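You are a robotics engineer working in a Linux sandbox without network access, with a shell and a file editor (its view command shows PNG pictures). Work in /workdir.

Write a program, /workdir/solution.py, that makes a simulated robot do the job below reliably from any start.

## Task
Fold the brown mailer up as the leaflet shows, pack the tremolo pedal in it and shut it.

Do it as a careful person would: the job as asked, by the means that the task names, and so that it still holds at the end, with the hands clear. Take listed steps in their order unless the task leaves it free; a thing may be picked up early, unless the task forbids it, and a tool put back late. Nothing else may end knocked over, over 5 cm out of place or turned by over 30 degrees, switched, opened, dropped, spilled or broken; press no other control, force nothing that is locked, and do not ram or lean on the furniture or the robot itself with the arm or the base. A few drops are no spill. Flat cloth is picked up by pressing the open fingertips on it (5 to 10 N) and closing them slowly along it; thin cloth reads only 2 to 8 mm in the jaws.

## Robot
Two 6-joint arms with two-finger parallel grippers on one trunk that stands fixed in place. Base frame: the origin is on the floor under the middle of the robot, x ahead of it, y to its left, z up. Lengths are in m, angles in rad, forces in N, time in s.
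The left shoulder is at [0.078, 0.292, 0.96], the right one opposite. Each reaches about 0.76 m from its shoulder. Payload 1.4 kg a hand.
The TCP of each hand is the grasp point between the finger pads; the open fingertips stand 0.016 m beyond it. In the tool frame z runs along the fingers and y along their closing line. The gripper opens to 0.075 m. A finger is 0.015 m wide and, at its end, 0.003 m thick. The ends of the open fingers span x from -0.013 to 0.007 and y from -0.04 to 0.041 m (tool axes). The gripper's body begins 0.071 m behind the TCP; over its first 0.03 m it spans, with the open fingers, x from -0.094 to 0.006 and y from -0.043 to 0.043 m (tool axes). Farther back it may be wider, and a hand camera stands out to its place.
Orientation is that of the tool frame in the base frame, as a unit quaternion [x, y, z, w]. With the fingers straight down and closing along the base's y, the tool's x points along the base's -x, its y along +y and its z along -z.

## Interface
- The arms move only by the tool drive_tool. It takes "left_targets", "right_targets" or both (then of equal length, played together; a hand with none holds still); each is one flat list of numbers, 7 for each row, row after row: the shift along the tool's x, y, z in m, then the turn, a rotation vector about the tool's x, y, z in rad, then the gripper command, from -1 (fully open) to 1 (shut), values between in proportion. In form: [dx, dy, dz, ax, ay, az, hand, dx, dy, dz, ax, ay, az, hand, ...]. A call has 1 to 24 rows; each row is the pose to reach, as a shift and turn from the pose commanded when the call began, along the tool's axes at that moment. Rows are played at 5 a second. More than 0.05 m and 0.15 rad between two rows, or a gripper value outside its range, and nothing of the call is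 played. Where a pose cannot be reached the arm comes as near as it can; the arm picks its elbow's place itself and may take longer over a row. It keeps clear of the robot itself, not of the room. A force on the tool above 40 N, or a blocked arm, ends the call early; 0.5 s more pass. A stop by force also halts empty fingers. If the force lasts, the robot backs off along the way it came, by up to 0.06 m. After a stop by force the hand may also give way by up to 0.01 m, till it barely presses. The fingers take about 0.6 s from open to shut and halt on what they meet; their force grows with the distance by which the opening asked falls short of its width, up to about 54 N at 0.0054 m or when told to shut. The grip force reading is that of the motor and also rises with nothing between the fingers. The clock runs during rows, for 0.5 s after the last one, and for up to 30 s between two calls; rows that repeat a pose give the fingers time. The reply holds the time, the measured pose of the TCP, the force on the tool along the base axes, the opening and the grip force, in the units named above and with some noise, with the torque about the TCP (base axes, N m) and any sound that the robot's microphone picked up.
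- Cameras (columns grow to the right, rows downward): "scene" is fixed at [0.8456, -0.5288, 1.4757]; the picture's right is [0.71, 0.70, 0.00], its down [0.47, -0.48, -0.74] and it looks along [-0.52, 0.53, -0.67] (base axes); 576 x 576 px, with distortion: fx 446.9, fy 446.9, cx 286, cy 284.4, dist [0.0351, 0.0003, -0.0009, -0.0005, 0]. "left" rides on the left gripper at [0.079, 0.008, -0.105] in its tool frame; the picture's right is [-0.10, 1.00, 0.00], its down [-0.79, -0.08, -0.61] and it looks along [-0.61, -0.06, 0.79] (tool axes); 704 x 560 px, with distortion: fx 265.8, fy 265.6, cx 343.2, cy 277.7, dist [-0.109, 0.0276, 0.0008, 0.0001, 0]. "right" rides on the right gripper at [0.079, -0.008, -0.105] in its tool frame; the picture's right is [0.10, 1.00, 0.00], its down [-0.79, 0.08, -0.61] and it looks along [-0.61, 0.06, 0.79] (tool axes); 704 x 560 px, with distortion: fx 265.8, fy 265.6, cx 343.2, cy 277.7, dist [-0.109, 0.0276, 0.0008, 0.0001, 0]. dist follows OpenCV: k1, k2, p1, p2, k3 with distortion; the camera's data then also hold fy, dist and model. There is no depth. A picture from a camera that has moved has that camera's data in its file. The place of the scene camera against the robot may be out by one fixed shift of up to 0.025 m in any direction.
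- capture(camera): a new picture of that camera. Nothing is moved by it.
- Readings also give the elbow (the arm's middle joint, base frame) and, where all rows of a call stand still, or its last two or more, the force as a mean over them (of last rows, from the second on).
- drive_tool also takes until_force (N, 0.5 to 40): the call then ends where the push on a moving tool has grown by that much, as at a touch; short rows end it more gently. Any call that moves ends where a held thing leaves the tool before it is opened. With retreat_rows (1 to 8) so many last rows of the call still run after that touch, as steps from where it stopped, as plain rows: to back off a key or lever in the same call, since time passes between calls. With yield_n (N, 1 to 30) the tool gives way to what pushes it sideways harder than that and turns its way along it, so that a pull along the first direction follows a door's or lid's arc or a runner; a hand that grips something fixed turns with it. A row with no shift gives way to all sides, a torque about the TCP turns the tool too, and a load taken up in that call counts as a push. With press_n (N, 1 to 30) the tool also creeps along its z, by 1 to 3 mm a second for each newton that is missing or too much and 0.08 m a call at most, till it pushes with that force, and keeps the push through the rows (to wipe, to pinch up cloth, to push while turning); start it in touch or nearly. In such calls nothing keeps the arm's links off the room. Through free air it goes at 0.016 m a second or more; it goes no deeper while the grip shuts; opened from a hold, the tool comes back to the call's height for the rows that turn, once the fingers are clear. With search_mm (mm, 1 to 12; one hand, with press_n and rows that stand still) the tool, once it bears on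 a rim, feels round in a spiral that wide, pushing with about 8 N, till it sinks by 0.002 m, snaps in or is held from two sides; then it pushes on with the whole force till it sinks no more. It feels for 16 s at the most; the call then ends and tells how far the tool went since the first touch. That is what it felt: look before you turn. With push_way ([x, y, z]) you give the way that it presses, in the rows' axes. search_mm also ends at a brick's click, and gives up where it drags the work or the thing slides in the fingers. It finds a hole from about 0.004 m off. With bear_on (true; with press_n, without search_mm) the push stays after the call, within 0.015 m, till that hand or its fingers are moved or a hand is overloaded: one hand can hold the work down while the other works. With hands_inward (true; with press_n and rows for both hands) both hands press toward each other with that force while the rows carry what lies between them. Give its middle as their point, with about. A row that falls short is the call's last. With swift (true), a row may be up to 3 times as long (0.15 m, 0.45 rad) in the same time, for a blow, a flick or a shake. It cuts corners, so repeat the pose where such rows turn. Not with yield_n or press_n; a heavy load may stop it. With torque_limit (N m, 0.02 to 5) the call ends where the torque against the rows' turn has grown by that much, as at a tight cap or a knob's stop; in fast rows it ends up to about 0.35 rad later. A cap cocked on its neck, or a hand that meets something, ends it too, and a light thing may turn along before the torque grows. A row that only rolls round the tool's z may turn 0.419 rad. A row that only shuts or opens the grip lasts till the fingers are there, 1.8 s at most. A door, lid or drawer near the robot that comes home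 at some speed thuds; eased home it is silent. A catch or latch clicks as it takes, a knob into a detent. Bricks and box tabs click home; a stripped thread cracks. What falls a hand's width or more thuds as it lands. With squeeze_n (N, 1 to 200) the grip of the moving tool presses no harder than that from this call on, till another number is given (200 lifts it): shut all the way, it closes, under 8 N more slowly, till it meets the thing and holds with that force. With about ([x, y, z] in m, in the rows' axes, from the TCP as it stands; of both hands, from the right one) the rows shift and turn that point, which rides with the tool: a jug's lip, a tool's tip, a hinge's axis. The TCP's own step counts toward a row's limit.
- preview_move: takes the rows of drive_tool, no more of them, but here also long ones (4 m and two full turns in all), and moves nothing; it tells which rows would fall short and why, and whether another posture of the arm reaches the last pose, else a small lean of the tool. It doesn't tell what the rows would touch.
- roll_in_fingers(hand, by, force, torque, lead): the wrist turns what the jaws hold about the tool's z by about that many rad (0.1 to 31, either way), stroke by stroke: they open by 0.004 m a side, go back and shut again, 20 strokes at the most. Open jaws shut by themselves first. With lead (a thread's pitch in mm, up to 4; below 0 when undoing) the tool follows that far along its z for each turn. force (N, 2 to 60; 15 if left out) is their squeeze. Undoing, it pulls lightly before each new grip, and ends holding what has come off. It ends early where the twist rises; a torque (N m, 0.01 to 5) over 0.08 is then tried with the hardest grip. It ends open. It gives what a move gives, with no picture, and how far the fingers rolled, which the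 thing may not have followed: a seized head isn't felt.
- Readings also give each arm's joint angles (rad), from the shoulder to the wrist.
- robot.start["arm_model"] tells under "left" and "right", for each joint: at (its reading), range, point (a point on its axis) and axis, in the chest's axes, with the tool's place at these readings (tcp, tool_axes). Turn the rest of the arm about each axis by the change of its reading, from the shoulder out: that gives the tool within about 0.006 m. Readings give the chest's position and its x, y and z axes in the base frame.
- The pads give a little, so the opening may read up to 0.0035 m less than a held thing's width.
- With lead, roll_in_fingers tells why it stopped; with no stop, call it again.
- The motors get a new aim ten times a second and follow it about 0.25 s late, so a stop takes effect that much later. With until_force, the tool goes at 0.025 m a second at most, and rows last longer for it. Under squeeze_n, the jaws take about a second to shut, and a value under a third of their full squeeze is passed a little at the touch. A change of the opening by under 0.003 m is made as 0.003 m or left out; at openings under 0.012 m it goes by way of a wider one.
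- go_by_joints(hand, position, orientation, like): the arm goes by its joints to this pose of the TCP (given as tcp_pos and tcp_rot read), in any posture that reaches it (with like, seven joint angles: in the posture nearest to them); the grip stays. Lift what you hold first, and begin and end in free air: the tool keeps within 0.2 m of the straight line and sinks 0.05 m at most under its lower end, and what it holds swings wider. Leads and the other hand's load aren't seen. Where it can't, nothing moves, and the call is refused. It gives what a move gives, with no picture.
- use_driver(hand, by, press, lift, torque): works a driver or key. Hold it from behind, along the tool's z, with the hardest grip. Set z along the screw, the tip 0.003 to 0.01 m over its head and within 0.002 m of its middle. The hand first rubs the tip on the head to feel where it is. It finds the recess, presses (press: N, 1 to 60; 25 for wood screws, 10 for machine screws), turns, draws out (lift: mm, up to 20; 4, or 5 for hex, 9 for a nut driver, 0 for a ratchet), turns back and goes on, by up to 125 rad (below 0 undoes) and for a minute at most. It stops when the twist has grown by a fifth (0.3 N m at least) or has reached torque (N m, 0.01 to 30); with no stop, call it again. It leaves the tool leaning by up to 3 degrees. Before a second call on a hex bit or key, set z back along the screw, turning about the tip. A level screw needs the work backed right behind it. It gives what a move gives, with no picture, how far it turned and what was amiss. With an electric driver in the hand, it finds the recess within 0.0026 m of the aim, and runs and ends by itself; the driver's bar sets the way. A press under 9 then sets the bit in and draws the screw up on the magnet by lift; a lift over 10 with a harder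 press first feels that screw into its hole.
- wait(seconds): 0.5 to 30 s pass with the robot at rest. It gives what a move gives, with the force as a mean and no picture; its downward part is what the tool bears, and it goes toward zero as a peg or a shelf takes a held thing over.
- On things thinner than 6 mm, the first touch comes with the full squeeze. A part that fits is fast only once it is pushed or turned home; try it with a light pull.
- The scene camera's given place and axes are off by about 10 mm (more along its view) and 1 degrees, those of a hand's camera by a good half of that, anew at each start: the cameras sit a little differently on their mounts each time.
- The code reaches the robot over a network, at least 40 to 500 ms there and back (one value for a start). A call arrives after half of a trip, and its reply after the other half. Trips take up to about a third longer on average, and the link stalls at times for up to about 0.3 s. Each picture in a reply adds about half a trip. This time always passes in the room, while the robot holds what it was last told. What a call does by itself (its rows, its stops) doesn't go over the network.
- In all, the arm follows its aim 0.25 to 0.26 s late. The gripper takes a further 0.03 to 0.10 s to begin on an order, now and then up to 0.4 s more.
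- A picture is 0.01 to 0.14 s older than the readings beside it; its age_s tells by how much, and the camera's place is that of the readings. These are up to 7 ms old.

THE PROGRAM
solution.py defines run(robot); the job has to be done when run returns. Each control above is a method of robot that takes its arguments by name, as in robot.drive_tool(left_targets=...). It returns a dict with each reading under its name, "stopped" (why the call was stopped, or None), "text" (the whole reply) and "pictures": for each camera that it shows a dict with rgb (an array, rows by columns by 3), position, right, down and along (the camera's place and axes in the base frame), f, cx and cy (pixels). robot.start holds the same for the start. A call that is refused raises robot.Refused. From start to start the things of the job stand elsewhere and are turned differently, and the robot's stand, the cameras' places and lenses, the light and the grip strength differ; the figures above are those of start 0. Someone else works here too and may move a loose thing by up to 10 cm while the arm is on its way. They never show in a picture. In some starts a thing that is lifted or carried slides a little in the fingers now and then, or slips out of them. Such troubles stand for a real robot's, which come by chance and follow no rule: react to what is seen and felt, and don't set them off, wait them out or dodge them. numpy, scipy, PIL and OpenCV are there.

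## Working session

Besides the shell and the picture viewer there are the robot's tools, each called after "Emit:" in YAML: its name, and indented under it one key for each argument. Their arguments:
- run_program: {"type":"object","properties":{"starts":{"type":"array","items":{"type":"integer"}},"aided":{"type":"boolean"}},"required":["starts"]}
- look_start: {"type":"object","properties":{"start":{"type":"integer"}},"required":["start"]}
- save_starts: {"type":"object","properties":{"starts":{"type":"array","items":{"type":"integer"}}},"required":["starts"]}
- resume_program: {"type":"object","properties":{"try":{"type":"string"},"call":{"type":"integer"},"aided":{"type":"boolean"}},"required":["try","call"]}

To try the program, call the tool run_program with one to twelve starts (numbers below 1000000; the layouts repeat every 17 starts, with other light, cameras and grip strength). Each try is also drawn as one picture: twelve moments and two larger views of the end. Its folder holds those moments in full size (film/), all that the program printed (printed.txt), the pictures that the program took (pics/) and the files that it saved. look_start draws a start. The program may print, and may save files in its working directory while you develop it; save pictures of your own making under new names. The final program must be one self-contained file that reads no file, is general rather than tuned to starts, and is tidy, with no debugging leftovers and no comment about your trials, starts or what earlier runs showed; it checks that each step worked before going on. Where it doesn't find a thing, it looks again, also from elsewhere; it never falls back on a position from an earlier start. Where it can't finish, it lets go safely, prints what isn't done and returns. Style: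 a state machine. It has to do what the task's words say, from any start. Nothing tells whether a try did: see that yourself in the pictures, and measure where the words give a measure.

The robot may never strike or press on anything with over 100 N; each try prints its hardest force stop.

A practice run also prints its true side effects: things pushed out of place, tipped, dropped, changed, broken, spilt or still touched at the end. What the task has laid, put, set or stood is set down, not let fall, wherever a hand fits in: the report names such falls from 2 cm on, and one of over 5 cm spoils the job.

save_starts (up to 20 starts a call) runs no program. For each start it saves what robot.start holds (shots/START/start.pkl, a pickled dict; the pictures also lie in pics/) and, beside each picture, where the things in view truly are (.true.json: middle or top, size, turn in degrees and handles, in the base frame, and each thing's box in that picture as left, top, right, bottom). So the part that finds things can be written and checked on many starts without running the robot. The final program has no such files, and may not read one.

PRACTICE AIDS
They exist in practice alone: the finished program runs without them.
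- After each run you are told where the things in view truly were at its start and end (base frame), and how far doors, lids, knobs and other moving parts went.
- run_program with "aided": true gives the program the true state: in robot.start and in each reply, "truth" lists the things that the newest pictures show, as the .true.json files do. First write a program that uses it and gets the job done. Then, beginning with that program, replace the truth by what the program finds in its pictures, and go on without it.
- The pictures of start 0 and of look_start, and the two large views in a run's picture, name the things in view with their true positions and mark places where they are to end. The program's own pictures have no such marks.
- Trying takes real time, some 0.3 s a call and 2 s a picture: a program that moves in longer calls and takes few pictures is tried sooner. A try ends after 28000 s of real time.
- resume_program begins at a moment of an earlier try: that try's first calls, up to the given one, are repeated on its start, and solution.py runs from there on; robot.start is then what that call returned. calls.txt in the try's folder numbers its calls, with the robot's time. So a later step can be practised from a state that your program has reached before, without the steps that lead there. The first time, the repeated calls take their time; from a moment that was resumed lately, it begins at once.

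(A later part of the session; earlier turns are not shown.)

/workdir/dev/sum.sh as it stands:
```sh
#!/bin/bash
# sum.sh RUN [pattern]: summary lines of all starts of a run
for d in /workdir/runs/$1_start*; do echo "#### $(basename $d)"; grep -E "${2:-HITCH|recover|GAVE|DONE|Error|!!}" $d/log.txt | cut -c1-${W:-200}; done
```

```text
truly, parts that move: brown mailer back wall turns from 90 (shut) to 0 (open) degrees: -0 at the start, -0 to 147.9 on the way, 70.4 at the end; brown mailer lid turns from 90 (shut) to 0 (open) degrees: -0 at the start, -5.2 to 2.2 on the way, -0.3 at the end; brown mailer left back ear turns from 90 (shut) to 0 (open) degrees: 0 at the start, -31.9 to 0.4 on the way, -11.6 at the end; brown mailer right back ear turns from 90 (shut) to 0 (open) degrees: 0 at the start, -31.9 to 162.7 on the way, 92.3 at the end; brown mailer left lid wing turns from 90 (shut) to 0 (open) degrees: 0 at the start, 0 to 26.4 on the way, 20.8 at the end; brown mailer right lid wing turns from 90 (shut) to 0 (open) degrees: 0 at the start, -2.6 to 0.4 on the way, -1.1 at the end; brown mailer left outer wall turns from 90 (shut) to 0 (open) degrees: -0 at the start, -0.1 to 0.9 on the way, 0.4 at the end; brown mailer right outer wall turns from 90 (shut) to 0 (open) degrees: -0 at the start, -0.1 to 1.6 on the way, 0.3 at the end

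start 105: the program ran to its end; ended at 1021 s after 493 calls; force stops 0; side effects: none; picture: runs/101_start105/film.png
truly, at the start (base frame, m): brown mailer middle [0.25, 0.148, 0.741], turned -33.0 degrees; tremolo pedal middle [0.524, -0.053, 0.756], turned -23.0 degrees; brown mailer inside top [0.252, 0.151, 0.743], turned -33.0 degrees; brown mailer tuck flap middle [0.368, 0.332, 0.741], turned to -0.0 degrees (shut 90.0, open 0.0); brown mailer lid middle [0.33, 0.273, 0.741], turned to -0.0 degrees (shut 90.0, open 0.0); brown mailer left lid wing middle [0.252, 0.323, 0.741], turned to 0.0 degrees (shut 90.0, open 0.0); brown mailer back wall middle [0.29, 0.211, 0.741], turned to -0.0 degrees (shut 90.0, open 0.0); brown mailer right lid wing middle [0.408, 0.223, 0.741], turned to 0.0 degrees (shut 90.0, open 0.0); brown mailer left back ear middle [0.205, 0.264, 0.741], turned to 0.0 degrees (shut 90.0, open 0.0); brown mailer right back ear middle [0.374, 0.156, 0.741], turned to 0.0 degrees (shut 90.0, open 0.0); brown mailer left outer wall middle [0.155, 0.208, 0.741], turned to -0.0 degrees (shut 90.0, open 0.0); mailer leaflet middle [0.624, 0.351, 0.873], turned -57.0 degrees; brown mailer left wall top middle [0.128, 0.226, 0.741], turned to -0.0 degrees (shut 90.0, open 0.0); brown mailer left inner wall middle [0.101, 0.243, 0.741], turned to -0.0 degrees (shut 90.0, open 0.0); brown mailer right outer wall middle [0.344, 0.087, 0.741], turned to -0.0 degrees (shut 90.0, open 0.0); brown mailer right wall top middle [0.372, 0.069, 0.741], turned to -0.0 degrees (shut 90.0, open 0.0)
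truly, at the end (base frame, m): brown mailer middle [0.428, 0.03, 0.741], turned -96.0 degrees; brown mailer left wall top middle [0.435, 0.11, 0.799], turned to 94.8 degrees (shut 90.0, open 0.0); brown mailer right wall top middle [0.42, -0.05, 0.8], turned to 81.0 degrees (shut 90.0, open 0.0); brown mailer left outer wall middle [0.436, 0.113, 0.771], turned to 89.5 degrees (shut 90.0, open 0.0); brown mailer left lid wing middle [0.436, 0.101, 0.777], turned to 90.1 degrees (shut 90.0, open 0.0); brown mailer left inner wall middle [0.435, 0.106, 0.771], turned to 84.4 degrees (shut 90.0, open 0.0); brown mailer right outer wall middle [0.419, -0.053, 0.771], turned to 89.6 degrees (shut 90.0, open 0.0); brown mailer right inner wall middle [0.42, -0.046, 0.772], turned to 98.2 degrees (shut 90.0, open 0.0); brown mailer right lid wing middle [0.422, -0.042, 0.777], turned to 90.1 degrees (shut 90.0, open 0.0); brown mailer lid middle [0.428, 0.03, 0.798], turned to 91.2 degrees (shut 90.0, open 0.0); brown mailer back wall middle [0.473, 0.025, 0.771], turned to 91.3 degrees (shut 90.0, open 0.0); brown mailer tuck flap middle [0.384, 0.034, 0.77], turned to 88.4 degrees (shut 90.0, open 0.0); brown mailer front wall middle [0.381, 0.034, 0.77], turned to 89.1 degrees (shut 90.0, open 0.0); mailer leaflet middle [0.624, 0.351, 0.873], turned -57.0 degrees; green mini plug middle [0.655, -0.027, 0.754], turned -45.0 degrees; green synth cable middle [0.746, 0.039, 0.751]
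truly, parts that move: brown mailer tuck flap turns from 90 (shut) to 0 (open) degrees: -0 at the start, -0 to 132.6 on the way, 88.4 at the end; brown mailer lid turns from 90 (shut) to 0 (open) degrees: -0 at the start, -17 to 91.5 on the way, 91.2 at the end; brown mailer left lid wing turns from 90 (shut) to 0 (open) degrees: 0 at the start, -9 to 137.8 on the way, 90.1 at the end; brown mailer back wall turns from 90 (shut) to 0 (open) degrees: -0 at the start, -0.1 to 147.5 on the way, 91.3 at the end; brown mailer right lid wing turns from 90 (shut) to 0 (open) degrees: 0 at the start, -2 to 139.6 on the way, 90.1 at the end; brown mailer left back ear turns from 90 (shut) to 0 (open) degrees: 0 at the start, -30.2 to 168.2 on the way, 89.4 at the end; brown mailer right back ear turns from 90 (shut) to 0 (open) degrees: 0 at the start, -30.2 to 172 on the way, 89.4 at the end; brown mailer left outer wall turns from 90 (shut) to 0 (open) degrees: -0 at the start, -0.1 to 90.5 on the way, 89.5 at the end

start 146: the program ran to its end; ended at 812 s after 396 calls; force stops 0; side effects: none; picture: runs/101_start146/film.png
truly, at the start (base frame, m): brown mailer middle [0.306, 0.101, 0.741], turned -16.0 degrees; tremolo pedal middle [0.53, -0.048, 0.756], turned 173.0 degrees; brown mailer inside top [0.307, 0.105, 0.743], turned -16.0 degrees; brown mailer lid middle [0.347, 0.245, 0.741], turned to -0.0 degrees (shut 90.0, open 0.0); brown mailer back wall middle [0.327, 0.174, 0.741], turned to -0.0 degrees (shut 90.0, open 0.0); brown mailer left lid wing middle [0.257, 0.27, 0.741], turned to 0.0 degrees (shut 90.0, open 0.0); brown mailer tuck flap middle [0.366, 0.312, 0.741], turned to -0.0 degrees (shut 90.0, open 0.0); brown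 mailer left back ear middle [0.23, 0.199, 0.741], turned to 0.0 degrees (shut 90.0, open 0.0); brown mailer right lid wing middle [0.436, 0.219, 0.741], turned to 0.0 degrees (shut 90.0, open 0.0); brown mailer right back ear middle [0.423, 0.145, 0.741], turned to 0.0 degrees (shut 90.0, open 0.0); brown mailer left outer wall middle [0.198, 0.131, 0.741], turned to -0.0 degrees (shut 90.0, open 0.0); brown mailer right outer wall middle [0.415, 0.071, 0.741], turned to -0.0 degrees (shut 90.0, open 0.0); brown mailer left wall top middle [0.167, 0.14, 0.741], turned to -0.0 degrees (shut 90.0, open 0.0); brown mailer right wall top middle [0.446, 0.062, 0.741], turned to -0.0 degrees (shut 90.0, open 0.0); brown mailer front wall middle [0.286, 0.029, 0.741], turned to 0.0 degrees (shut 90.0, open 0.0); brown mailer left inner wall middle [0.136, 0.149, 0.741], turned to -0.0 degrees (shut 90.0, open 0.0)
truly, at the end (base frame, m): brown mailer left wall top middle [0.433, 0.097, 0.8], turned to 79.7 degrees (shut 90.0, open 0.0); brown mailer right wall top middle [0.428, -0.063, 0.8], turned to 83.4 degrees (shut 90.0, open 0.0); brown mailer left outer wall middle [0.433, 0.101, 0.771], turned to 89.6 degrees (shut 90.0, open 0.0); brown mailer left inner wall middle [0.433, 0.093, 0.773], turned to 99.5 degrees (shut 90.0, open 0.0); brown mailer right outer wall middle [0.428, -0.066, 0.771], turned to 89.5 degrees (shut 90.0, open 0.0); brown mailer right inner wall middle [0.428, -0.059, 0.772], turned to 95.8 degrees (shut 90.0, open 0.0); brown mailer right lid wing middle [0.43, -0.055, 0.777], turned to 90.3 degrees (shut 90.0, open 0.0); brown mailer lid middle [0.431, 0.017, 0.798], turned to 91.2 degrees (shut 90.0, open 0.0); brown mailer back wall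 middle [0.476, 0.016, 0.771], turned to 91.2 degrees (shut 90.0, open 0.0); brown mailer tuck flap middle [0.387, 0.018, 0.77], turned to 88.4 degrees (shut 90.0, open 0.0); brown mailer front wall middle [0.384, 0.018, 0.77], turned to 89.2 degrees (shut 90.0, open 0.0); mailer leaflet middle [0.623, 0.35, 0.873], turned -43.0 degrees; green mini plug middle [0.69, -0.062, 0.754], turned -45.0 degrees; green mini plug middle [0.716, -0.088, 0.754], turned -45.0 degrees; yellow mini plug middle [0.74, -0.112, 0.754], turned -45.0 degrees; yellow mini plug middle [0.765, -0.137, 0.754], turned -45.0 degrees
truly, parts that move: brown mailer lid turns from 90 (shut) to 0 (open) degrees: -0 at the start, -7.7 to 91.5 on the way, 91.2 at the end; brown mailer back wall turns from 90 (shut) to 0 (open) degrees: -0 at the start, -0 to 148.9 on the way, 91.2 at the end; brown mailer left lid wing turns from 90 (shut) to 0 (open) degrees: 0 at the start, -9.1 to 137.7 on the way, 90.5 at the end; brown mailer tuck flap turns from 90 (shut) to 0 (open) degrees: -0 at the start, -0.2 to 132.1 on the way, 88.4 at the end; brown mailer left back ear turns from 90 (shut) to 0 (open) degrees: 0 at the start, -36.6 to 168.1 on the way, 89.4 at the end; brown mailer right lid wing turns from 90 (shut) to 0 (open) degrees: 0 at the start, -3.1 to 136.7 on the way, 90.3 at the end; brown mailer right back ear turns from 90 (shut) to 0 (open) degrees: 0 at the start, -36.6 to 164.9 on the way, 89.4 at the end; brown mailer left outer wall turns from 90 (shut) to 0 (open) degrees: -0 at the start, -0.1 to 90.6 on the way, 89.6 at the end

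start 101: the program ran to its end; ended at 1004 s after 408 calls; force stops 0; side effects: none; picture: runs/101_start101/film.png
truly, at the start (base frame, m): brown mailer middle [0.276, 0.076, 0.741], turned -28.0 degrees; tremolo pedal middle [0.587, -0.072, 0.756], turned -152.0 degrees; brown mailer inside top [0.278, 0.08, 0.743], turned -28.0 degrees; brown mailer lid middle [0.347, 0.208, 0.741], turned to -0.0 degrees (shut 90.0, open 0.0); brown mailer left lid wing middle [0.265, 0.252, 0.741], turned to 0.0 degrees (shut 90.0, open 0.0); brown mailer tuck flap middle [0.38, 0.27, 0.741], turned to -0.0 degrees (shut 90.0, open 0.0); brown mailer back wall middle [0.312, 0.143, 0.741], turned to -0.0 degrees (shut 90.0, open 0.0); brown mailer left back ear middle [0.223, 0.189, 0.741], turned to 0.0 degrees (shut 90.0, open 0.0); brown mailer right lid wing middle [0.428, 0.164, 0.741], turned to 0.0 degrees (shut 90.0, open 0.0); brown mailer right back ear middle [0.399, 0.095, 0.741], turned to 0.0 degrees (shut 90.0, open 0.0); brown mailer left outer wall middle [0.177, 0.129, 0.741], turned to -0.0 degrees (shut 90.0, open 0.0); brown mailer left wall top middle [0.148, 0.145, 0.741], turned to -0.0 degrees (shut 90.0, open 0.0); brown mailer right outer wall middle [0.376, 0.023, 0.741], turned to -0.0 degrees (shut 90.0, open 0.0); brown mailer left inner wall middle [0.121, 0.16, 0.741], turned to -0.0 degrees (shut 90.0, open 0.0); brown mailer right wall top middle [0.404, 0.008, 0.741], turned to -0.0 degrees (shut 90.0, open 0.0); brown mailer front wall middle [0.241, 0.01, 0.741], turned to 0.0 degrees (shut 90.0, open 0.0)
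truly, at the end (base frame, m): brown mailer middle [0.447, 0.021, 0.741], turned -94.0 degrees; brown mailer left wall top middle [0.453, 0.101, 0.8], turned to 80.7 degrees (shut 90.0, open 0.0); brown mailer right wall top middle [0.441, -0.059, 0.8], turned to 83.8 degrees (shut 90.0, open 0.0); brown mailer left outer wall middle [0.453, 0.104, 0.771], turned to 89.6 degrees (shut 90.0, open 0.0); brown mailer left inner wall middle [0.452, 0.097, 0.772], turned to 98.5 degrees (shut 90.0, open 0.0); brown mailer right outer wall middle [0.44, -0.062, 0.771], turned to 89.5 degrees (shut 90.0, open 0.0); brown mailer left front ear middle [0.426, 0.103, 0.769], turned to 89.4 degrees (shut 90.0, open 0.0); brown mailer right inner wall middle [0.441, -0.055, 0.772], turned to 95.5 degrees (shut 90.0, open 0.0); brown mailer right lid wing middle [0.443, -0.051, 0.776], turned to 90.2 degrees (shut 90.0, open 0.0); brown mailer lid middle [0.447, 0.021, 0.797], turned to 91.5 degrees (shut 90.0, open 0.0); brown mailer back wall middle [0.492, 0.018, 0.771], turned to 91.3 degrees (shut 90.0, open 0.0); brown mailer tuck flap middle [0.403, 0.024, 0.77], turned to 88.1 degrees (shut 90.0, open 0.0); brown mailer front wall middle [0.4, 0.025, 0.77], turned to 89.2 degrees (shut 90.0, open 0.0); mailer leaflet middle [0.618, 0.367, 0.873], turned -36.0 degrees; green mini plug middle [0.726, -0.097, 0.754], turned -45.0 degrees; green mini plug middle [0.751, -0.123, 0.754], turned -45.0 degrees
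truly, parts that move: brown mailer lid turns from 90 (shut) to 0 (open) degrees: -0 at the start, -8.7 to 91.5 on the way, 91.5 at the end; brown mailer left lid wing turns from 90 (shut) to 0 (open) degrees: 0 at the start, -8.9 to 139.2 on the way, 89.6 at the end; brown mailer tuck flap turns from 90 (shut) to 0 (open) degrees: -0 at the start, -0 to 130 on the way, 88.1 at the end; brown mailer back wall turns from 90 (shut) to 0 (open) degrees: -0 at the start, -0 to 148.1 on the way, 91.3 at the end; brown mailer left back ear turns from 90 (shut) to 0 (open) degrees: 0 at the start, -33.1 to 168.4 on the way, 89.4 at the end; brown mailer right lid wing turns from 90 (shut) to 0 (open) degrees: 0 at the start, -1.9 to 137.6 on the way, 90.2 at the end; brown mailer right back ear turns from 90 (shut) to 0 (open) degrees: 0 at the start, -33.1 to 165 on the way, 89.4 at the end; brown mailer left outer wall turns from 90 (shut) to 0 (open) degrees: -0 at the start, -0.1 to 90.6 on the way, 89.6 at the end

start 107: the program ran to its end; ended at 916 s after 454 calls; force stops 1, the hardest at 40 N; side effects: none; picture: runs/101_start107/film.png
truly, at the start (base frame, m): brown mailer middle [0.411, 0.191, 0.741], turned -114.0 degrees; tremolo pedal middle [0.455, -0.17, 0.756], turned 24.0 degrees; brown mailer inside top [0.415, 0.189, 0.743], turned -114.0 degrees; brown mailer right inner wall middle [0.341, 0.03, 0.741], turned to -0.0 degrees (shut 90.0, open 0.0); brown mailer right wall top middle [0.353, 0.058, 0.741], turned to -0.0 degrees (shut 90.0, open 0.0); brown mailer front wall middle [0.342, 0.221, 0.741], turned to 0.0 degrees (shut 90.0, open 0.0); brown mailer left front ear middle [0.384, 0.312, 0.741], turned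 to -0.0 degrees (shut 90.0, open 0.0); brown mailer right outer wall middle [0.366, 0.088, 0.741], turned to -0.0 degrees (shut 90.0, open 0.0); brown mailer right front ear middle [0.303, 0.129, 0.741], turned to -0.0 degrees (shut 90.0, open 0.0); tremolo rate knob middle [0.431, -0.181, 0.777], turned to 140.0 degrees (shut 0.0, open 270.0); brown mailer left outer wall middle [0.457, 0.294, 0.741], turned to -0.0 degrees (shut 90.0, open 0.0); brown mailer right back ear middle [0.439, 0.07, 0.741], turned to 0.0 degrees (shut 90.0, open 0.0); brown mailer left wall top middle [0.47, 0.324, 0.741], turned to -0.0 degrees (shut 90.0, open 0.0); tremolo footswitch middle [0.479, -0.157, 0.778], slid to -0.0 (shut 0.0, open 0.003); brown mailer left inner wall middle [0.482, 0.353, 0.741], turned to -0.0 degrees (shut 90.0, open 0.0); brown mailer back wall middle [0.481, 0.161, 0.741], turned to -0.0 degrees (shut 90.0, open 0.0)
truly, at the end (base frame, m): brown mailer middle [0.436, 0.016, 0.741], turned -93.0 degrees; brown mailer left wall top middle [0.44, 0.096, 0.8], turned to 81.0 degrees (shut 90.0, open 0.0); brown mailer right wall top middle [0.432, -0.064, 0.8], turned to 81.7 degrees (shut 90.0, open 0.0); brown mailer left outer wall middle [0.44, 0.1, 0.771], turned to 89.6 degrees (shut 90.0, open 0.0); brown mailer left inner wall middle [0.44, 0.093, 0.772], turned to 98.2 degrees (shut 90.0, open 0.0); brown mailer right outer wall middle [0.432, -0.067, 0.771], turned to 89.6 degrees (shut 90.0, open 0.0); brown mailer right inner wall middle [0.432, -0.06, 0.772], turned to 97.5 degrees (shut 90.0, open 0.0); brown mailer right lid wing middle [0.434, -0.056, 0.777], turned to 90.3 degrees (shut 90.0, open 0.0); brown mailer lid middle [0.436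, 0.016, 0.798], turned to 91.2 degrees (shut 90.0, open 0.0); brown mailer back wall middle [0.482, 0.014, 0.771], turned to 91.3 degrees (shut 90.0, open 0.0); brown mailer tuck flap middle [0.392, 0.018, 0.77], turned to 88.4 degrees (shut 90.0, open 0.0); brown mailer front wall middle [0.389, 0.019, 0.77], turned to 89.1 degrees (shut 90.0, open 0.0); green mini plug middle [0.594, -0.232, 0.754], turned -90.0 degrees; green mini plug middle [0.594, -0.268, 0.754], turned -90.0 degrees; yellow mini plug middle [0.594, -0.302, 0.754], turned -90.0 degrees; yellow mini plug middle [0.594, -0.338, 0.754], turned -90.0 degrees
truly, parts that move: brown mailer right inner wall turns from 90 (shut) to 0 (open) degrees: -0 at the start, -0.1 to 112.1 on the way, 97.5 at the end; brown mailer right wall top turns from 90 (shut) to 0 (open) degrees: -0 at the start, -0.7 to 98.4 on the way, 81.7 at the end; brown mailer front wall turns from 90 (shut) to 0 (open) degrees: 0 at the start, 0 to 146.6 on the way, 89.1 at the end; brown mailer left front ear turns from 90 (shut) to 0 (open) degrees: -0 at the start, -27.9 to 162.8 on the way, 89.4 at the end; brown mailer right outer wall turns from 90 (shut) to 0 (open) degrees: -0 at the start, -0.2 to 90.5 on the way, 89.6 at the end; brown mailer right front ear turns from 90 (shut) to 0 (open) degrees: -0 at the start, -27.9 to 164 on the way, 89.4 at the end; tremolo rate knob turns from 0 (shut) to 270 (open) degrees: 140 at the start, 140 to 140 on the way, 140 at the end; brown mailer left outer wall turns from 90 (shut) to 0 (open) degrees: -0 at the start, -0.1 to 90.5 on the way, 89.6 at the end

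start 106: the program ran to its end; ended at 879 s after 444 calls; force stops 1, the hardest at 40 N; side effects: none; picture: runs/101_start106/film.png
truly, at the start (base frame, m): brown mailer middle [0.359, -0.012, 0.741], turned -40.0 degrees; tremolo pedal middle [0.608, -0.187, 0.756], turned 25.0 degrees; brown mailer inside top [0.361, -0.009, 0.743], turned -40.0 degrees; brown mailer left back ear middle [0.329, 0.108, 0.741], turned to 0.0 degrees (shut 90.0, open 0.0); brown mailer left outer wall middle [0.272, 0.059, 0.741], turned to -0.0 degrees (shut 90.0, open 0.0); brown mailer left wall top middle [0.247, 0.08, 0.741], turned to -0.0 degrees (shut 90.0, open 0.0); brown mailer back wall middle [0.407, 0.046, 0.741], turned to -0.0 degrees (shut 90.0, open 0.0); brown mailer left lid wing middle [0.382, 0.162, 0.741], turned to 0.0 degrees (shut 90.0, open 0.0); brown mailer left inner wall middle [0.223, 0.1, 0.741], turned to -0.0 degrees (shut 90.0, open 0.0); brown mailer lid middle [0.454, 0.103, 0.741], turned to -0.0 degrees (shut 90.0, open 0.0); brown mailer left front ear middle [0.235, -0.006, 0.741], turned to -0.0 degrees (shut 90.0, open 0.0); brown mailer front wall middle [0.311, -0.07, 0.741], turned to 0.0 degrees (shut 90.0, open 0.0); brown mailer right back ear middle [0.483, -0.019, 0.741], turned to 0.0 degrees (shut 90.0, open 0.0); brown mailer tuck flap middle [0.499, 0.157, 0.741], turned to -0.0 degrees (shut 90.0, open 0.0); brown mailer right lid wing middle [0.525, 0.043, 0.741], turned to 0.0 degrees (shut 90.0, open 0.0); brown mailer right outer wall middle [0.445, -0.084, 0.741], turned to -0.0 degrees (shut 90.0, open 0.0)
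truly, at the end (base frame, m): brown mailer middle [0.428, 0.017, 0.741], turned -91.0 degrees; tremolo pedal middle [0.608, -0.187, 0.756], turned 25.0 degrees; brown mailer inside top [0.432, 0.017, 0.743], turned -91.0 degrees; brown mailer right lid wing middle [0.475, -0.076, 0.844], turned to -0.8 degrees (shut 90.0, open 0.0); brown mailer left lid wing middle [0.479, 0.109, 0.844], turned to -3.1 degrees (shut 90.0, open 0.0); brown mailer left wall top middle [0.429, 0.097, 0.801], turned to 71.0 degrees (shut 90.0, open 0.0); brown mailer right wall top middle [0.426, -0.063, 0.8], turned to 81.2 degrees (shut 90.0, open 0.0); brown mailer left outer wall middle [0.429, 0.101, 0.771], turned to 89.8 degrees (shut 90.0, open 0.0); brown mailer right outer wall middle [0.426, -0.066, 0.771], turned to 89.6 degrees (shut 90.0, open 0.0); brown mailer left inner wall middle [0.429, 0.094, 0.774], turned to 107.9 degrees (shut 90.0, open 0.0); brown mailer right inner wall middle [0.426, -0.059, 0.772], turned to 98.0 degrees (shut 90.0, open 0.0); brown mailer left back ear middle [0.456, 0.097, 0.769], turned to 89.4 degrees (shut 90.0, open 0.0); brown mailer right back ear middle [0.453, -0.063, 0.769], turned to 89.4 degrees (shut 90.0, open 0.0); brown mailer lid middle [0.477, 0.016, 0.844], turned to -0.3 degrees (shut 90.0, open 0.0); brown mailer tuck flap middle [0.478, 0.016, 0.915], turned to 0.1 degrees (shut 90.0, open 0.0); tremolo rate knob middle [0.584, -0.198, 0.777], turned to 140.0 degrees (shut 0.0, open 270.0)
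truly, parts that move: brown mailer left back ear turns from 90 (shut) to 0 (open) degrees: 0 at the start, -30.8 to 99.1 on the way, 89.4 at the end; brown mailer left outer wall turns from 90 (shut) to 0 (open) degrees: -0 at the start, -0.2 to 90.4 on the way, 89.8 at the end; brown mailer left wall top turns from 90 (shut) to 0 (open) degrees: -0 at the start, -0.4 to 74.7 on the way, 71 at the end; brown mailer back wall turns from 90 (shut) to 0 (open) degrees: -0 at the start, -0 to 147.6 on the way, 88.9 at the end; brown mailer left lid wing turns from 90 (shut) to 0 (open) degrees: 0 at the start, -5.6 to 29.3 on the way, -3.1 at the end; brown mailer left inner wall turns from 90 (shut) to 0 (open) degrees: -0 at the start, -0 to 119.2 on the way, 107.9 at the end; brown mailer lid turns from 90 (shut) to 0 (open) degrees: -0 at the start, -7.9 to 2.7 on the way, -0.3 at the end; brown mailer left front ear turns from 90 (shut) to 0 (open) degrees: -0 at the start, -1.3 to 150.9 on the way, 89.4 at the end

start 116: the program ran to its end; ended at 1239 s after 552 calls; force stops 0; side effects: none; picture: runs/101_start116/film.png
truly, at the start (base frame, m): brown mailer middle [0.355, 0.024, 0.741], turned -32.0 degrees; tremolo pedal middle [0.632, -0.157, 0.756], turned 57.0 degrees; brown mailer inside top [0.358, 0.027, 0.743], turned -32.0 degrees; brown mailer left lid wing middle [0.356, 0.199, 0.741], turned to 0.0 degrees (shut 90.0, open 0.0); brown mailer left back ear middle [0.31, 0.139, 0.741], turned to 0.0 degrees (shut 90.0, open 0.0); brown mailer lid middle [0.435, 0.15, 0.741], turned to -0.0 degrees (shut 90.0, open 0.0); brown mailer back wall middle [0.396, 0.088, 0.741], turned to -0.0 degrees (shut 90.0, open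 0.0); brown mailer tuck flap middle [0.472, 0.21, 0.741], turned to -0.0 degrees (shut 90.0, open 0.0); brown mailer left outer wall middle [0.26, 0.083, 0.741], turned to -0.0 degrees (shut 90.0, open 0.0); brown mailer left wall top middle [0.233, 0.101, 0.741], turned to -0.0 degrees (shut 90.0, open 0.0); brown mailer left inner wall middle [0.206, 0.117, 0.741], turned to -0.0 degrees (shut 90.0, open 0.0); brown mailer right lid wing middle [0.513, 0.101, 0.741], turned to 0.0 degrees (shut 90.0, open 0.0); brown mailer front wall middle [0.316, -0.04, 0.741], turned to 0.0 degrees (shut 90.0, open 0.0); brown mailer right front ear middle [0.401, -0.092, 0.741], turned to -0.0 degrees (shut 90.0, open 0.0); brown mailer right back ear middle [0.479, 0.033, 0.741], turned to 0.0 degrees (shut 90.0, open 0.0); brown mailer left front ear middle [0.231, 0.014, 0.741], turned to -0.0 degrees (shut 90.0, open 0.0)
truly, at the end (base frame, m): brown mailer middle [0.458, 0.01, 0.741], turned -96.0 degrees; tremolo pedal middle [0.437, 0.027, 0.759], turned 84.0 degrees; brown mailer inside top [0.462, 0.009, 0.743], turned -96.0 degrees; brown mailer right wall top middle [0.446, -0.107, 0.791], turned to 51.7 degrees (shut 90.0, open 0.0); brown mailer right lid wing middle [0.472, -0.068, 0.843], turned to 80.6 degrees (shut 90.0, open 0.0); brown mailer right inner wall middle [0.449, -0.078, 0.799], turned to 65.9 degrees (shut 90.0, open 0.0); brown mailer left lid wing middle [0.487, 0.079, 0.843], turned to 90.2 degrees (shut 90.0, open 0.0); brown mailer right outer wall middle [0.447, -0.091, 0.765], turned to 53.2 degrees (shut 90.0, open 0.0); brown mailer left wall top middle [0.466, 0.089, 0.799], turned to 91.8 degrees (shut 90.0, open 0.0); brown mailer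 right back ear middle [0.475, -0.073, 0.769], turned to 89.0 degrees (shut 90.0, open 0.0); brown mailer right front ear middle [0.423, -0.067, 0.769], turned to 90.6 degrees (shut 90.0, open 0.0); brown mailer left outer wall middle [0.467, 0.093, 0.771], turned to 89.5 degrees (shut 90.0, open 0.0); brown mailer left inner wall middle [0.466, 0.086, 0.771], turned to 87.5 degrees (shut 90.0, open 0.0); brown mailer left back ear middle [0.492, 0.086, 0.769], turned to 89.4 degrees (shut 90.0, open 0.0); tremolo footswitch middle [0.438, 0.055, 0.781], slid to -0.0 (shut 0.0, open 0.003); brown mailer tuck flap middle [0.472, 0.008, 0.89], turned to 83.3 degrees (shut 90.0, open 0.0)
truly, parts that move: brown mailer left lid wing turns from 90 (shut) to 0 (open) degrees: 0 at the start, -9.6 to 138.3 on the way, 90.2 at the end; brown mailer left back ear turns from 90 (shut) to 0 (open) degrees: 0 at the start, -29.2 to 167.8 on the way, 89.4 at the end; brown mailer lid turns from 90 (shut) to 0 (open) degrees: -0 at the start, -12.2 to 63.4 on the way, 3.1 at the end; brown mailer back wall turns from 90 (shut) to 0 (open) degrees: -0 at the start, -0 to 147.3 on the way, 90.9 at the end; brown mailer tuck flap turns from 90 (shut) to 0 (open) degrees: -0 at the start, -0.9 to 148.8 on the way, 83.3 at the end; brown mailer left outer wall turns from 90 (shut) to 0 (open) degrees: -0 at the start, -0.1 to 90.6 on the way, 89.5 at the end; brown mailer left wall top turns from 90 (shut) to 0 (open) degrees: -0 at the start, -0.5 to 99 on the way, 91.8 at the end; brown mailer left inner wall turns from 90 (shut) to 0 (open) degrees: -0 at the start, -0 to 112 on the way, 87.5 at the end

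start 111: the program ran to its end; ended at 998 s after 472 calls; force stops 0; side effects: none; picture: runs/101_start111/film.png
truly, at the start (base frame, m): brown mailer middle [0.331, 0.143, 0.741], turned -40.0 degrees; tremolo pedal middle [0.581, -0.036, 0.756], turned -118.0 degrees; brown mailer inside top [0.333, 0.146, 0.743], turned -40.0 degrees; brown mailer left back ear middle [0.301, 0.264, 0.741], turned to 0.0 degrees (shut 90.0, open 0.0); brown mailer left outer wall middle [0.244, 0.215, 0.741], turned to -0.0 degrees (shut 90.0, open 0.0); brown mailer back wall middle [0.379, 0.201, 0.741], turned to -0.0 degrees (shut 90.0, open 0.0); brown mailer left lid wing middle [0.355, 0.317, 0.741], turned to 0.0 degrees (shut 90.0, open 0.0); brown mailer left wall top middle [0.219, 0.236, 0.741], turned to -0.0 degrees (shut 90.0, open 0.0); brown mailer lid middle [0.426, 0.258, 0.741], turned to -0.0 degrees (shut 90.0, open 0.0); brown mailer left inner wall middle [0.195, 0.256, 0.741], turned to -0.0 degrees (shut 90.0, open 0.0); brown mailer left front ear middle [0.206, 0.15, 0.741], turned to -0.0 degrees (shut 90.0, open 0.0); brown mailer front wall middle [0.282, 0.085, 0.741], turned to 0.0 degrees (shut 90.0, open 0.0); brown mailer tuck flap middle [0.471, 0.311, 0.741], turned to -0.0 degrees (shut 90.0, open 0.0); brown mailer right back ear middle [0.455, 0.136, 0.741], turned to 0.0 degrees (shut 90.0, open 0.0); brown mailer right lid wing middle [0.497, 0.198, 0.741], turned to 0.0 degrees (shut 90.0, open 0.0); brown mailer right outer wall middle [0.417, 0.071, 0.741], turned to -0.0 degrees (shut 90.0, open 0.0)
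truly, at the end (base frame, m): brown mailer left wall top middle [0.448, 0.111, 0.799], turned to 94.8 degrees (shut 90.0, open 0.0); brown mailer right wall top middle [0.435, -0.049, 0.8], turned to 83.2 degrees (shut 90.0, open 0.0); brown mailer left outer wall middle [0.448, 0.114, 0.771], turned to 89.5 degrees (shut 90.0, open 0.0); brown mailer left lid wing middle [0.449, 0.102, 0.776], turned to 90.0 degrees (shut 90.0, open 0.0); brown mailer left inner wall middle [0.447, 0.107, 0.771], turned to 84.5 degrees (shut 90.0, open 0.0); brown mailer left front ear middle [0.421, 0.113, 0.769], turned to 89.4 degrees (shut 90.0, open 0.0); brown mailer right outer wall middle [0.434, -0.052, 0.771], turned to 89.6 degrees (shut 90.0, open 0.0); brown mailer right inner wall middle [0.435, -0.045, 0.772], turned to 96.0 degrees (shut 90.0, open 0.0); brown mailer right lid wing middle [0.437, -0.041, 0.776], turned to 89.6 degrees (shut 90.0, open 0.0); brown mailer lid middle [0.441, 0.031, 0.797], turned to 91.5 degrees (shut 90.0, open 0.0); brown mailer tuck flap middle [0.397, 0.034, 0.77], turned to 88.1 degrees (shut 90.0, open 0.0); brown mailer back wall middle [0.487, 0.027, 0.771], turned to 91.3 degrees (shut 90.0, open 0.0); brown mailer front wall middle [0.394, 0.035, 0.77], turned to 89.1 degrees (shut 90.0, open 0.0); mailer leaflet middle [0.713, 0.357, 0.873], turned -32.0 degrees; green mini plug middle [0.726, -0.027, 0.754], turned -45.0 degrees; green mini plug middle [0.751, -0.052, 0.754], turned -45.0 degrees
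truly, parts that move: brown mailer left back ear turns from 90 (shut) to 0 (open) degrees: 0 at the start, -37.7 to 134.6 on the way, 89.4 at the end; brown mailer left outer wall turns from 90 (shut) to 0 (open) degrees: -0 at the start, -0.1 to 90.4 on the way, 89.5 at the end; brown mailer back wall turns from 90 (shut) to 0 (open) degrees: -0 at the start, -0.1 to 149.2 on the way, 91.3 at the end; brown mailer left lid wing turns from 90 (shut) to 0 (open) degrees: 0 at the start, -5.8 to 136.1 on the way, 90 at the end; brown mailer left wall top turns from 90 (shut) to 0 (open) degrees: -0 at the start, -0.3 to 98.8 on the way, 94.8 at the end; brown mailer lid turns from 90 (shut) to 0 (open) degrees: -0 at the start, -8.9 to 91.5 on the way, 91.5 at the end; brown mailer left inner wall turns from 90 (shut) to 0 (open) degrees: -0 at the start, -0 to 112.2 on the way, 84.5 at the end; brown mailer left front ear turns from 90 (shut) to 0 (open) degrees: -0 at the start, -32.5 to 160.1 on the way, 89.4 at the end

start 108: the program ran to its end; ended at 1024 s after 434 calls; force stops 0; side effects: none; picture: runs/101_start108/film.png
truly, at the start (base frame, m): brown mailer middle [0.429, 0.17, 0.741], turned -67.0 degrees; tremolo pedal middle [0.464, -0.172, 0.756], turned 69.0 degrees; brown mailer inside top [0.433, 0.172, 0.743], turned -67.0 degrees; brown mailer left front ear middle [0.322, 0.232, 0.741], turned to -0.0 degrees (shut 90.0, open 0.0); brown mailer left outer wall middle [0.385, 0.273, 0.741], turned to -0.0 degrees (shut 90.0, open 0.0); brown mailer front wall middle [0.36, 0.14, 0.741], turned to 0.0 degrees (shut 90.0, open 0.0); brown mailer left wall top middle [0.372, 0.303, 0.741], turned to -0.0 degrees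 (shut 90.0, open 0.0); brown mailer right front ear middle [0.401, 0.049, 0.741], turned to -0.0 degrees (shut 90.0, open 0.0); brown mailer left inner wall middle [0.359, 0.332, 0.741], turned to -0.0 degrees (shut 90.0, open 0.0); brown mailer left back ear middle [0.457, 0.291, 0.741], turned to 0.0 degrees (shut 90.0, open 0.0); tremolo footswitch middle [0.472, -0.145, 0.778], slid to -0.0 (shut 0.0, open 0.003); brown mailer back wall middle [0.499, 0.2, 0.741], turned to -0.0 degrees (shut 90.0, open 0.0); tremolo rate knob middle [0.455, -0.196, 0.777], turned to 140.0 degrees (shut 0.0, open 270.0); brown mailer right outer wall middle [0.474, 0.067, 0.741], turned to -0.0 degrees (shut 90.0, open 0.0); brown mailer right wall top middle [0.487, 0.037, 0.741], turned to -0.0 degrees (shut 90.0, open 0.0); brown mailer right inner wall middle [0.5, 0.008, 0.741], turned to -0.0 degrees (shut 90.0, open 0.0)
truly, at the end (base frame, m): brown mailer left wall top middle [0.467, 0.083, 0.799], turned to 94.6 degrees (shut 90.0, open 0.0); brown mailer right wall top middle [0.447, -0.076, 0.8], turned to 83.2 degrees (shut 90.0, open 0.0); brown mailer left outer wall middle [0.468, 0.086, 0.771], turned to 89.5 degrees (shut 90.0, open 0.0); brown mailer left lid wing middle [0.468, 0.075, 0.777], turned to 89.0 degrees (shut 90.0, open 0.0); brown mailer right outer wall middle [0.446, -0.079, 0.771], turned to 89.5 degrees (shut 90.0, open 0.0); brown mailer left inner wall middle [0.467, 0.079, 0.771], turned to 84.7 degrees (shut 90.0, open 0.0); brown mailer right lid wing middle [0.449, -0.068, 0.777], turned to 89.6 degrees (shut 90.0, open 0.0); brown mailer right inner wall middle [0.447, -0.072, 0.772], turned to 96.0 degrees (shut 90.0, open 0.0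); brown mailer lid middle [0.457, 0.004, 0.798], turned to 91.0 degrees (shut 90.0, open 0.0); brown mailer tuck flap middle [0.413, 0.009, 0.771], turned to 88.6 degrees (shut 90.0, open 0.0); brown mailer front wall middle [0.41, 0.01, 0.77], turned to 89.2 degrees (shut 90.0, open 0.0); brown mailer back wall middle [0.502, -0.002, 0.771], turned to 91.2 degrees (shut 90.0, open 0.0); green mini plug middle [0.594, -0.232, 0.754], turned -90.0 degrees; green mini plug middle [0.594, -0.268, 0.754], turned -90.0 degrees; yellow mini plug middle [0.594, -0.302, 0.754], turned -90.0 degrees; yellow mini plug middle [0.594, -0.338, 0.754], turned -90.0 degrees
truly, parts that move: brown mailer left front ear turns from 90 (shut) to 0 (open) degrees: -0 at the start, -27.9 to 162.7 on the way, 89.4 at the end; brown mailer left outer wall turns from 90 (shut) to 0 (open) degrees: -0 at the start, -0.1 to 90.5 on the way, 89.5 at the end; brown mailer front wall turns from 90 (shut) to 0 (open) degrees: 0 at the start, 0 to 146.9 on the way, 89.2 at the end; brown mailer left wall top turns from 90 (shut) to 0 (open) degrees: -0 at the start, -0.4 to 98.5 on the way, 94.6 at the end; brown mailer right front ear turns from 90 (shut) to 0 (open) degrees: -0 at the start, -27.9 to 162.6 on the way, 89.4 at the end; brown mailer left inner wall turns from 90 (shut) to 0 (open) degrees: -0 at the start, -0 to 111.7 on the way, 84.7 at the end; brown mailer left back ear turns from 90 (shut) to 0 (open) degrees: 0 at the start, -37.4 to 167.5 on the way, 89.4 at the end; tremolo footswitch slides from 0 (shut) to 3 (open) mm: -0 at the start, -0 to -0 on the way, -0 at the end

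start 103: the program ran to its end; ended at 964 s after 473 calls; force stops 0; side effects: none; picture: runs/101_start103/film.png
truly, at the start (base frame, m): brown mailer middle [0.377, 0.016, 0.741], turned -55.0 degrees; tremolo pedal middle [0.612, -0.065, 0.756], turned 121.0 degrees; brown mailer inside top [0.38, 0.018, 0.743], turned -55.0 degrees; brown mailer right front ear middle [0.374, -0.109, 0.741], turned to -0.0 degrees (shut 90.0, open 0.0); brown mailer right wall top middle [0.46, -0.103, 0.741], turned to -0.0 degrees (shut 90.0, open 0.0); brown mailer right outer wall middle [0.441, -0.077, 0.741], turned to -0.0 degrees (shut 90.0, open 0.0); brown mailer right inner wall middle [0.478, -0.129, 0.741], turned to -0.0 degrees (shut 90.0, open 0.0); brown mailer front wall middle [0.315, -0.027, 0.741], turned to 0.0 degrees (shut 90.0, open 0.0); brown mailer left wall top middle [0.294, 0.135, 0.741], turned to -0.0 degrees (shut 90.0, open 0.0); brown mailer left inner wall middle [0.276, 0.16, 0.741], turned to -0.0 degrees (shut 90.0, open 0.0); brown mailer left outer wall middle [0.313, 0.108, 0.741], turned to -0.0 degrees (shut 90.0, open 0.0); brown mailer left back ear middle [0.38, 0.14, 0.741], turned to 0.0 degrees (shut 90.0, open 0.0); brown mailer left front ear middle [0.259, 0.055, 0.741], turned to -0.0 degrees (shut 90.0, open 0.0); brown mailer right back ear middle [0.495, -0.024, 0.741], turned to 0.0 degrees (shut 90.0, open 0.0); brown mailer left lid wing middle [0.446, 0.177, 0.741], turned to 0.0 degrees (shut 90.0, open 0.0); brown mailer back wall middle [0.439, 0.059, 0.741], turned to -0.0 degrees (shut 90.0, open 0.0)
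truly, at the end (base frame, m): brown mailer middle [0.447, 0.027, 0.741], turned -96.0 degrees; brown mailer left wall top middle [0.455, 0.107, 0.799], turned to 94.5 degrees (shut 90.0, open 0.0); brown mailer right wall top middle [0.439, -0.053, 0.8], turned to 83.1 degrees (shut 90.0, open 0.0); brown mailer left outer wall middle [0.456, 0.11, 0.771], turned to 89.5 degrees (shut 90.0, open 0.0); brown mailer left lid wing middle [0.456, 0.099, 0.776], turned to 89.2 degrees (shut 90.0, open 0.0); brown mailer right outer wall middle [0.439, -0.056, 0.771], turned to 89.6 degrees (shut 90.0, open 0.0); brown mailer left inner wall middle [0.455, 0.103, 0.771], turned to 84.7 degrees (shut 90.0, open 0.0); brown mailer left front ear middle [0.429, 0.109, 0.769], turned to 89.4 degrees (shut 90.0, open 0.0); brown mailer right inner wall middle [0.44, -0.049, 0.772], turned to 96.2 degrees (shut 90.0, open 0.0); brown mailer right lid wing middle [0.442, -0.045, 0.776], turned to 89.7 degrees (shut 90.0, open 0.0); brown mailer lid middle [0.448, 0.027, 0.797], turned to 91.5 degrees (shut 90.0, open 0.0); brown mailer back wall middle [0.493, 0.022, 0.771], turned to 91.3 degrees (shut 90.0, open 0.0); brown mailer tuck flap middle [0.404, 0.031, 0.77], turned to 88.1 degrees (shut 90.0, open 0.0); brown mailer front wall middle [0.401, 0.032, 0.77], turned to 89.1 degrees (shut 90.0, open 0.0); mailer leaflet middle [0.736, 0.276, 0.873], turned -55.0 degrees; green mini plug middle [0.761, -0.133, 0.754], turned -45.0 degrees
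truly, parts that move: brown mailer right front ear turns from 90 (shut) to 0 (open) degrees: -0 at the start, -39.1 to 162.9 on the way, 89.4 at the end; brown mailer right wall top turns from 90 (shut) to 0 (open) degrees: -0 at the start, -0.6 to 98.9 on the way, 83.1 at the end; brown mailer right outer wall turns from 90 (shut) to 0 (open) degrees: -0 at the start, -0.1 to 90.5 on the way, 89.6 at the end; brown mailer right inner wall turns from 90 (shut) to 0 (open) degrees: -0 at the start, -0 to 111.6 on the way, 96.2 at the end; brown mailer front wall turns from 90 (shut) to 0 (open) degrees: 0 at the start, 0 to 149.5 on the way, 89.1 at the end; brown mailer left wall top turns from 90 (shut) to 0 (open) degrees: -0 at the start, -0.5 to 98.8 on the way, 94.5 at the end; brown mailer left inner wall turns from 90 (shut) to 0 (open) degrees: -0 at the start, -0 to 111.1 on the way, 84.7 at the end; brown mailer left outer wall turns from 90 (shut) to 0 (open) degrees: -0 at the start, -0.1 to 90.5 on the way, 89.5 at the end
```

```bash
cd /workdir; W=170 dev/sum.sh 101 "HITCH|recover|GAVE|DONE|Error|FAILED" | cut -c1-170
```

```text
#### 101_start101
DONE
#### 101_start103
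!!!! HITCH lid test abort at stage 1
== recovered call 419 t=852 wall=2242 rfe89 rt83 ro90 ri96 F91 lt81 li98 lo90 lbe89 lfe89 rbe89 lw89 B91 L20 T78 rw90
DONE
#### 101_start105
!!!! HITCH lid test abort at stage 2
== recovered call 418 t=864 wall=2256 T78 L34 lw89 B91 rw90 lbe89 rbe89 lo90 lt83 li96 ro90 rt81 ri99 rfe89 F90 lfe89
!!!! HITCH lid up the tuck flap was missed
== recovered call 442 t=911 wall=2366 T78 L32 lw90 B89 rw90 lbe89 rbe89 lo90 lt95 li85 ro90 rt81 ri98 rfe89 F89 lfe89
DONE
#### 101_start106
!!!! HITCH front wall stopped in row 4 (left hand): the force on the tool passed its limit at 40 N (the readings are from after the stop); the commanded pose is now the m
== recovered call 167 t=325 wall=771 lbe-11 B72 lw21 F76 rbe-11
!!!! HITCH left side locked the side did not click home
== recovered call 315 t=635 wall=1795 lbe84 lo50 lt38 B88 lw-3 li69 lfe86 F90 rbe89 ro90 rfe89 rt81 ri98
!!!! HITCH left side locked the side did not click home
== recovered call 358 t=716 wall=2048 lbe85 lo50 lt38 B89 lw-3 li71 lfe86 F90 rbe89 ro90 rfe89 rt81 ri98
!!!! HITCH left side locked the side did not click home
== recovered call 401 t=798 wall=2305 lbe85 lo50 lt38 B89 lw-3 li71 lfe86 F91 rbe89 ro90 rfe89 rt81 ri98
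!!!! HITCH left side locked the side did not click home
== recovered call 444 t=879 wall=2558 lbe89 lo90 lt71 B89 lw-3 li108 lfe89 F90 rbe89 ro90 rfe89 rt81 ri98
GAVE UP
#### 101_start107
!!!! HITCH survey the views of the mailer don't agree
== recovered call 20 t=31 wall=81 
!!!! HITCH place blank stopped in row 3 (right hand): the force on the tool passed its limit at 40 N (the readings are from after the stop); the commanded pose is now the
== recovered call 87 t=129 wall=312 
DONE
#### 101_start108
!!!! HITCH lid test abort at stage 1
== recovered call 386 t=909 wall=2468 lfe89 lo90 F91 lt83 rfe89 li96 lbe89 B91 ro90 rt83 ri96 lw88 L17 rbe89 rw90 T78
DONE
#### 101_start111
!!!! HITCH lid test abort at stage 2
== recovered call 377 t=796 wall=2291 lbe89 lo90 B91 lw89 lt82 L37 li97 lfe89 F90 T79 rbe89 rw90 ro90 rfe89 ri96 rt83
!!!! HITCH lid up the tuck flap was missed
== recovered call 398 t=842 wall=2410 lbe89 lo90 B89 lw90 lt95 L33 li84 lfe89 F89 T79 rbe89 rw90 ro90 rfe89 ri96 rt83
!!!! HITCH lid up the tuck flap was missed
== recovered call 419 t=884 wall=2518 lbe89 lo90 B89 lw90 lt95 L30 li84 lfe89 F89 T79 rbe89 rw90 ro90 rfe89 ri96 rt83
DONE
#### 101_start116
!!!! HITCH lid test abort at stage 2
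== recovered call 400 t=888 wall=2311 lw90 lbe89 L31 B91 T77 lo90 lt82 li98 rw90 F90 rfe89 rbe89 lfe89 ro90 rt83 ri97
!!!! HITCH lid the lid does not follow
== recovered call 452 t=1012 wall=2617 lw90 lbe89 L3 B91 T83 lo90 lt93 li86 rw83 F90 rfe90 rbe89 lfe89 ro55 rt52 ri65
   look#38 FAILED 132 0.59
!!!! HITCH place box the mailer was not found
== recovered call 468 t=1046 wall=2688 lw90 lbe89 B90 T84 lo90 lt93 li87 rw83 F90 rfe90 rbe89 lfe89 ro54 rt52 ri64
   look#41 FAILED 128 0.52
!!!! HITCH place box the mailer was not found
== recovered call 487 t=1086 wall=2778 lw90 lbe89 B90 T84 lo90 lt92 li87 rw83 F89 rfe90 rbe89 lfe89 ro54 rt52 ri64
!!!! HITCH lid the lid does not follow
== recovered call 519 t=1162 wall=2965 lw90 lbe90 L3 B91 T83 lo90 lt92 li87 rw82 F90 rfe90 rbe89 lfe89 ro54 rt52 ri66
!!!! HITCH lid the lid does not follow
== recovered call 552 t=1239 wall=3169 lw90 lbe89 L3 B91 T83 lo90 lt92 li88 rw81 F90 rfe91 rbe89 lfe89 ro53 rt52 ri66
GAVE UP
#### 101_start121
DONE
#### 101_start127
DONE
#### 101_start131
!!!! HITCH survey the flat mailer was not seen well enough
== recovered call 19 t=31 wall=79 
!!!! HITCH clear pedal stopped in row 6 (right hand): the held thing left the tool; the commanded pose is now the measured one
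== recovered call 68 t=108 wall=259 
!!!! HITCH right side up the side was missed
== recovered call 303 t=593 wall=1405 B67 lbe-12 rbe92 lw21 F88 lfe-16 rfe93
!!!! HITCH right side up the side was missed
== recovered call 323 t=637 wall=1513 B68 lbe-12 rbe92 lw21 F88 lfe-16 rfe93
!!!! HITCH right side up the side was missed
== recovered call 343 t=680 wall=1620 B70 lbe-12 rbe92 lw21 F88 lfe-16 rfe93
!!!! HITCH right side up the side was missed
== recovered call 363 t=724 wall=1725 B70 lbe-12 rbe92 lw21 F88 lfe-15 rfe93
GAVE UP
#### 101_start146
DONE
```

```bash
cd /workdir; sed -n '/== front wall/,$p' runs/101_start131/log.txt | cut -c1-170 | head -70
```

```text
== front wall call 269 t=510 wall=1160 B72 lbe-11 rbe-11 lw21 F88 lfe-16 rfe-16
270 hold_front: L[-47,84,110] F[0,0,1] w44 
271 hold_front: L[-48,33,37] F[1,0,1] w44 
272 hold_front: g50 L[-50,34,34] F[0,4,17] w3 F90
   look#16 317 0.88 err [-0.7, -1.5, -0.3]  1.0s
275 fold_ear: R[-76,-141,61] F[1,0,0] w0 
276 fold_ear: R[-19,-79,19] F[-2,-2,0] w0 rfe111
277 fold_ear: R[1,-150,61] F[1,0,-1] w0 rfe56
278 fold_ear: R[79,-140,34] F[-2,0,1] w0 
279 fold_ear: R[14,-74,18] F[1,-1,0] w0 B86 rbe102
280 fold_ear: R[1,-150,62] F[1,0,0] w0 rbe51
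281 set_ears: R[-1,-138,41] F[-1,1,0] w44 
283 set_ears: R[6,-64,15] F[1,-5,3] w74 B64 rbe163 rfe163
284 set_ears: R[-1,-171,92] F[0,0,0] w40 B67 rbe92 rfe93
   look#17 324 0.93 err [0.5, -1.1, 0.5] B67/67 rbe90/92 rfe89/93 1.6s
== right ears call 287 t=557 wall=1305 B67 lbe-11 rbe92 lw21 F90 lfe-16 rfe93
288 hold_front: g50 L[-53,38,31] F[0,1,23] w3 
289 get_under: R[-13,-213,8] F[-1,0,0] w40 
290 get_under: R[-12,-213,-1] F[1,1,4] w40 
291 get_under: g3 R[-11,-202,0] F[1,-4,1] w41 
292 get_under: R[-14,-195,15] F[-1,-1,1] w40 
293 raise_side: R[-14,-185,12] F[0,0,0] w40 
294 raise_side: R[-12,-175,22] F[-1,1,1] w0 
!!!! HITCH right side up the side was missed
295 draw_out: R[-12,-175,22] F[-1,0,1] w0 
296 draw_out: R[-38,-223,115] F[0,0,-1] w0 
297 draw_out: g50 L[-48,-33,37] F[-1,0,1] w3 
298 draw_out: L[-47,-175,113] F[0,0,-1] w22 F88
299 rest: L[-1,-173,115] F[-1,0,-1] w22 R[0,175,117] F[-1,1,1] w0 
300 take_view: L[-1,-174,115] F[1,-1,1] w0 R[0,175,117] F[-1,1,0] w0 
   look#18 512 0.97 err [-0.5, 0.1, -0.3] ro-1/0 rt-1/1 ri5/1 1.3s
== recovered call 303 t=593 wall=1405 B67 lbe-12 rbe92 lw21 F88 lfe-16 rfe93
304 hold_front: L[-47,85,109] F[1,0,1] w44 
305 hold_front: L[-48,32,36] F[0,1,0] w44 
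306 hold_front: g50 L[-52,37,30] F[1,-3,18] w3 
   look#19 371 0.90 err [-0.1, -1.0, 0.1] ri4/1 1.0s
309 get_under: R[-12,-214,10] F[1,-1,-1] w39 
310 get_under: R[-12,-214,-2] F[-1,1,3] w39 
311 get_under: g2 R[-11,-203,-1] F[0,-6,1] w40 
312 get_under: R[-15,-195,15] F[-1,0,1] w39 
313 raise_side: R[-15,-185,11] F[0,0,0] w39 
314 raise_side: R[-11,-175,22] F[-1,0,0] w0 
!!!! HITCH right side up the side was missed
315 draw_out: R[-11,-175,22] F[0,0,1] w0 
316 draw_out: R[-38,-222,114] F[0,0,0] w0 
317 draw_out: g50 L[-46,-32,36] F[1,0,-1] w3 
318 draw_out: L[-45,-174,113] F[-1,0,0] w22 
319 rest: L[0,-172,115] F[-1,0,0] w22 R[0,173,118] F[-1,1,-1] w0 
320 take_view: L[0,-173,114] F[0,0,0] w0 R[0,174,118] F[-1,0,0] w0 
   look#20 519 0.97 err [-1.1, -0.4, 0.1] ro0/0 rt-3/1 ri6/1 1.3s
== recovered call 323 t=637 wall=1513 B68 lbe-12 rbe92 lw21 F88 lfe-16 rfe93
324 hold_front: L[-47,85,110] F[1,0,-1] w44 
325 hold_front: L[-50,32,37] F[-1,0,1] w44 
326 hold_front: g50 L[-52,36,31] F[-1,3,23] w3 B70 F91
   look#21 377 0.91 err [-1.3, -0.5, 0.5] rt-3/1 ri6/1 0.7s
329 get_under: R[-11,-215,10] F[0,0,1] w40 
330 get_under: R[-12,-214,-1] F[0,0,2] w40 
331 get_under: g2 R[-11,-203,-1] F[-1,-5,0] w41 
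332 get_under: R[-15,-195,15] F[-1,0,0] w40 
333 raise_side: R[-13,-185,12] F[0,-1,0] w40 
334 raise_side: R[-11,-175,22] F[-1,1,0] w0 
!!!! HITCH right side up the side was missed
335 draw_out: R[-11,-175,22] F[0,0,0] w0 
336 draw_out: R[-38,-223,116] F[0,0,0] w0 
337 draw_out: g50 L[-45,-32,36] F[0,0,1] w3 
338 draw_out: L[-45,-175,114] F[0,0,0] w22 F88
339 rest: L[0,-173,114] F[-2,0,0] w22 R[1,175,118] F[-2,1,-1] w0 
340 take_view: L[0,-173,114] F[0,0,0] w0 R[1,175,118] F[-1,0,0] w0 
   look#22 520 0.98 err [-0.4, -0.8, 0.2] ro0/0 rt1/1 ri3/1 1.4s
== recovered call 343 t=680 wall=1620 B70 lbe-12 rbe92 lw21 F88 lfe-16 rfe93
```

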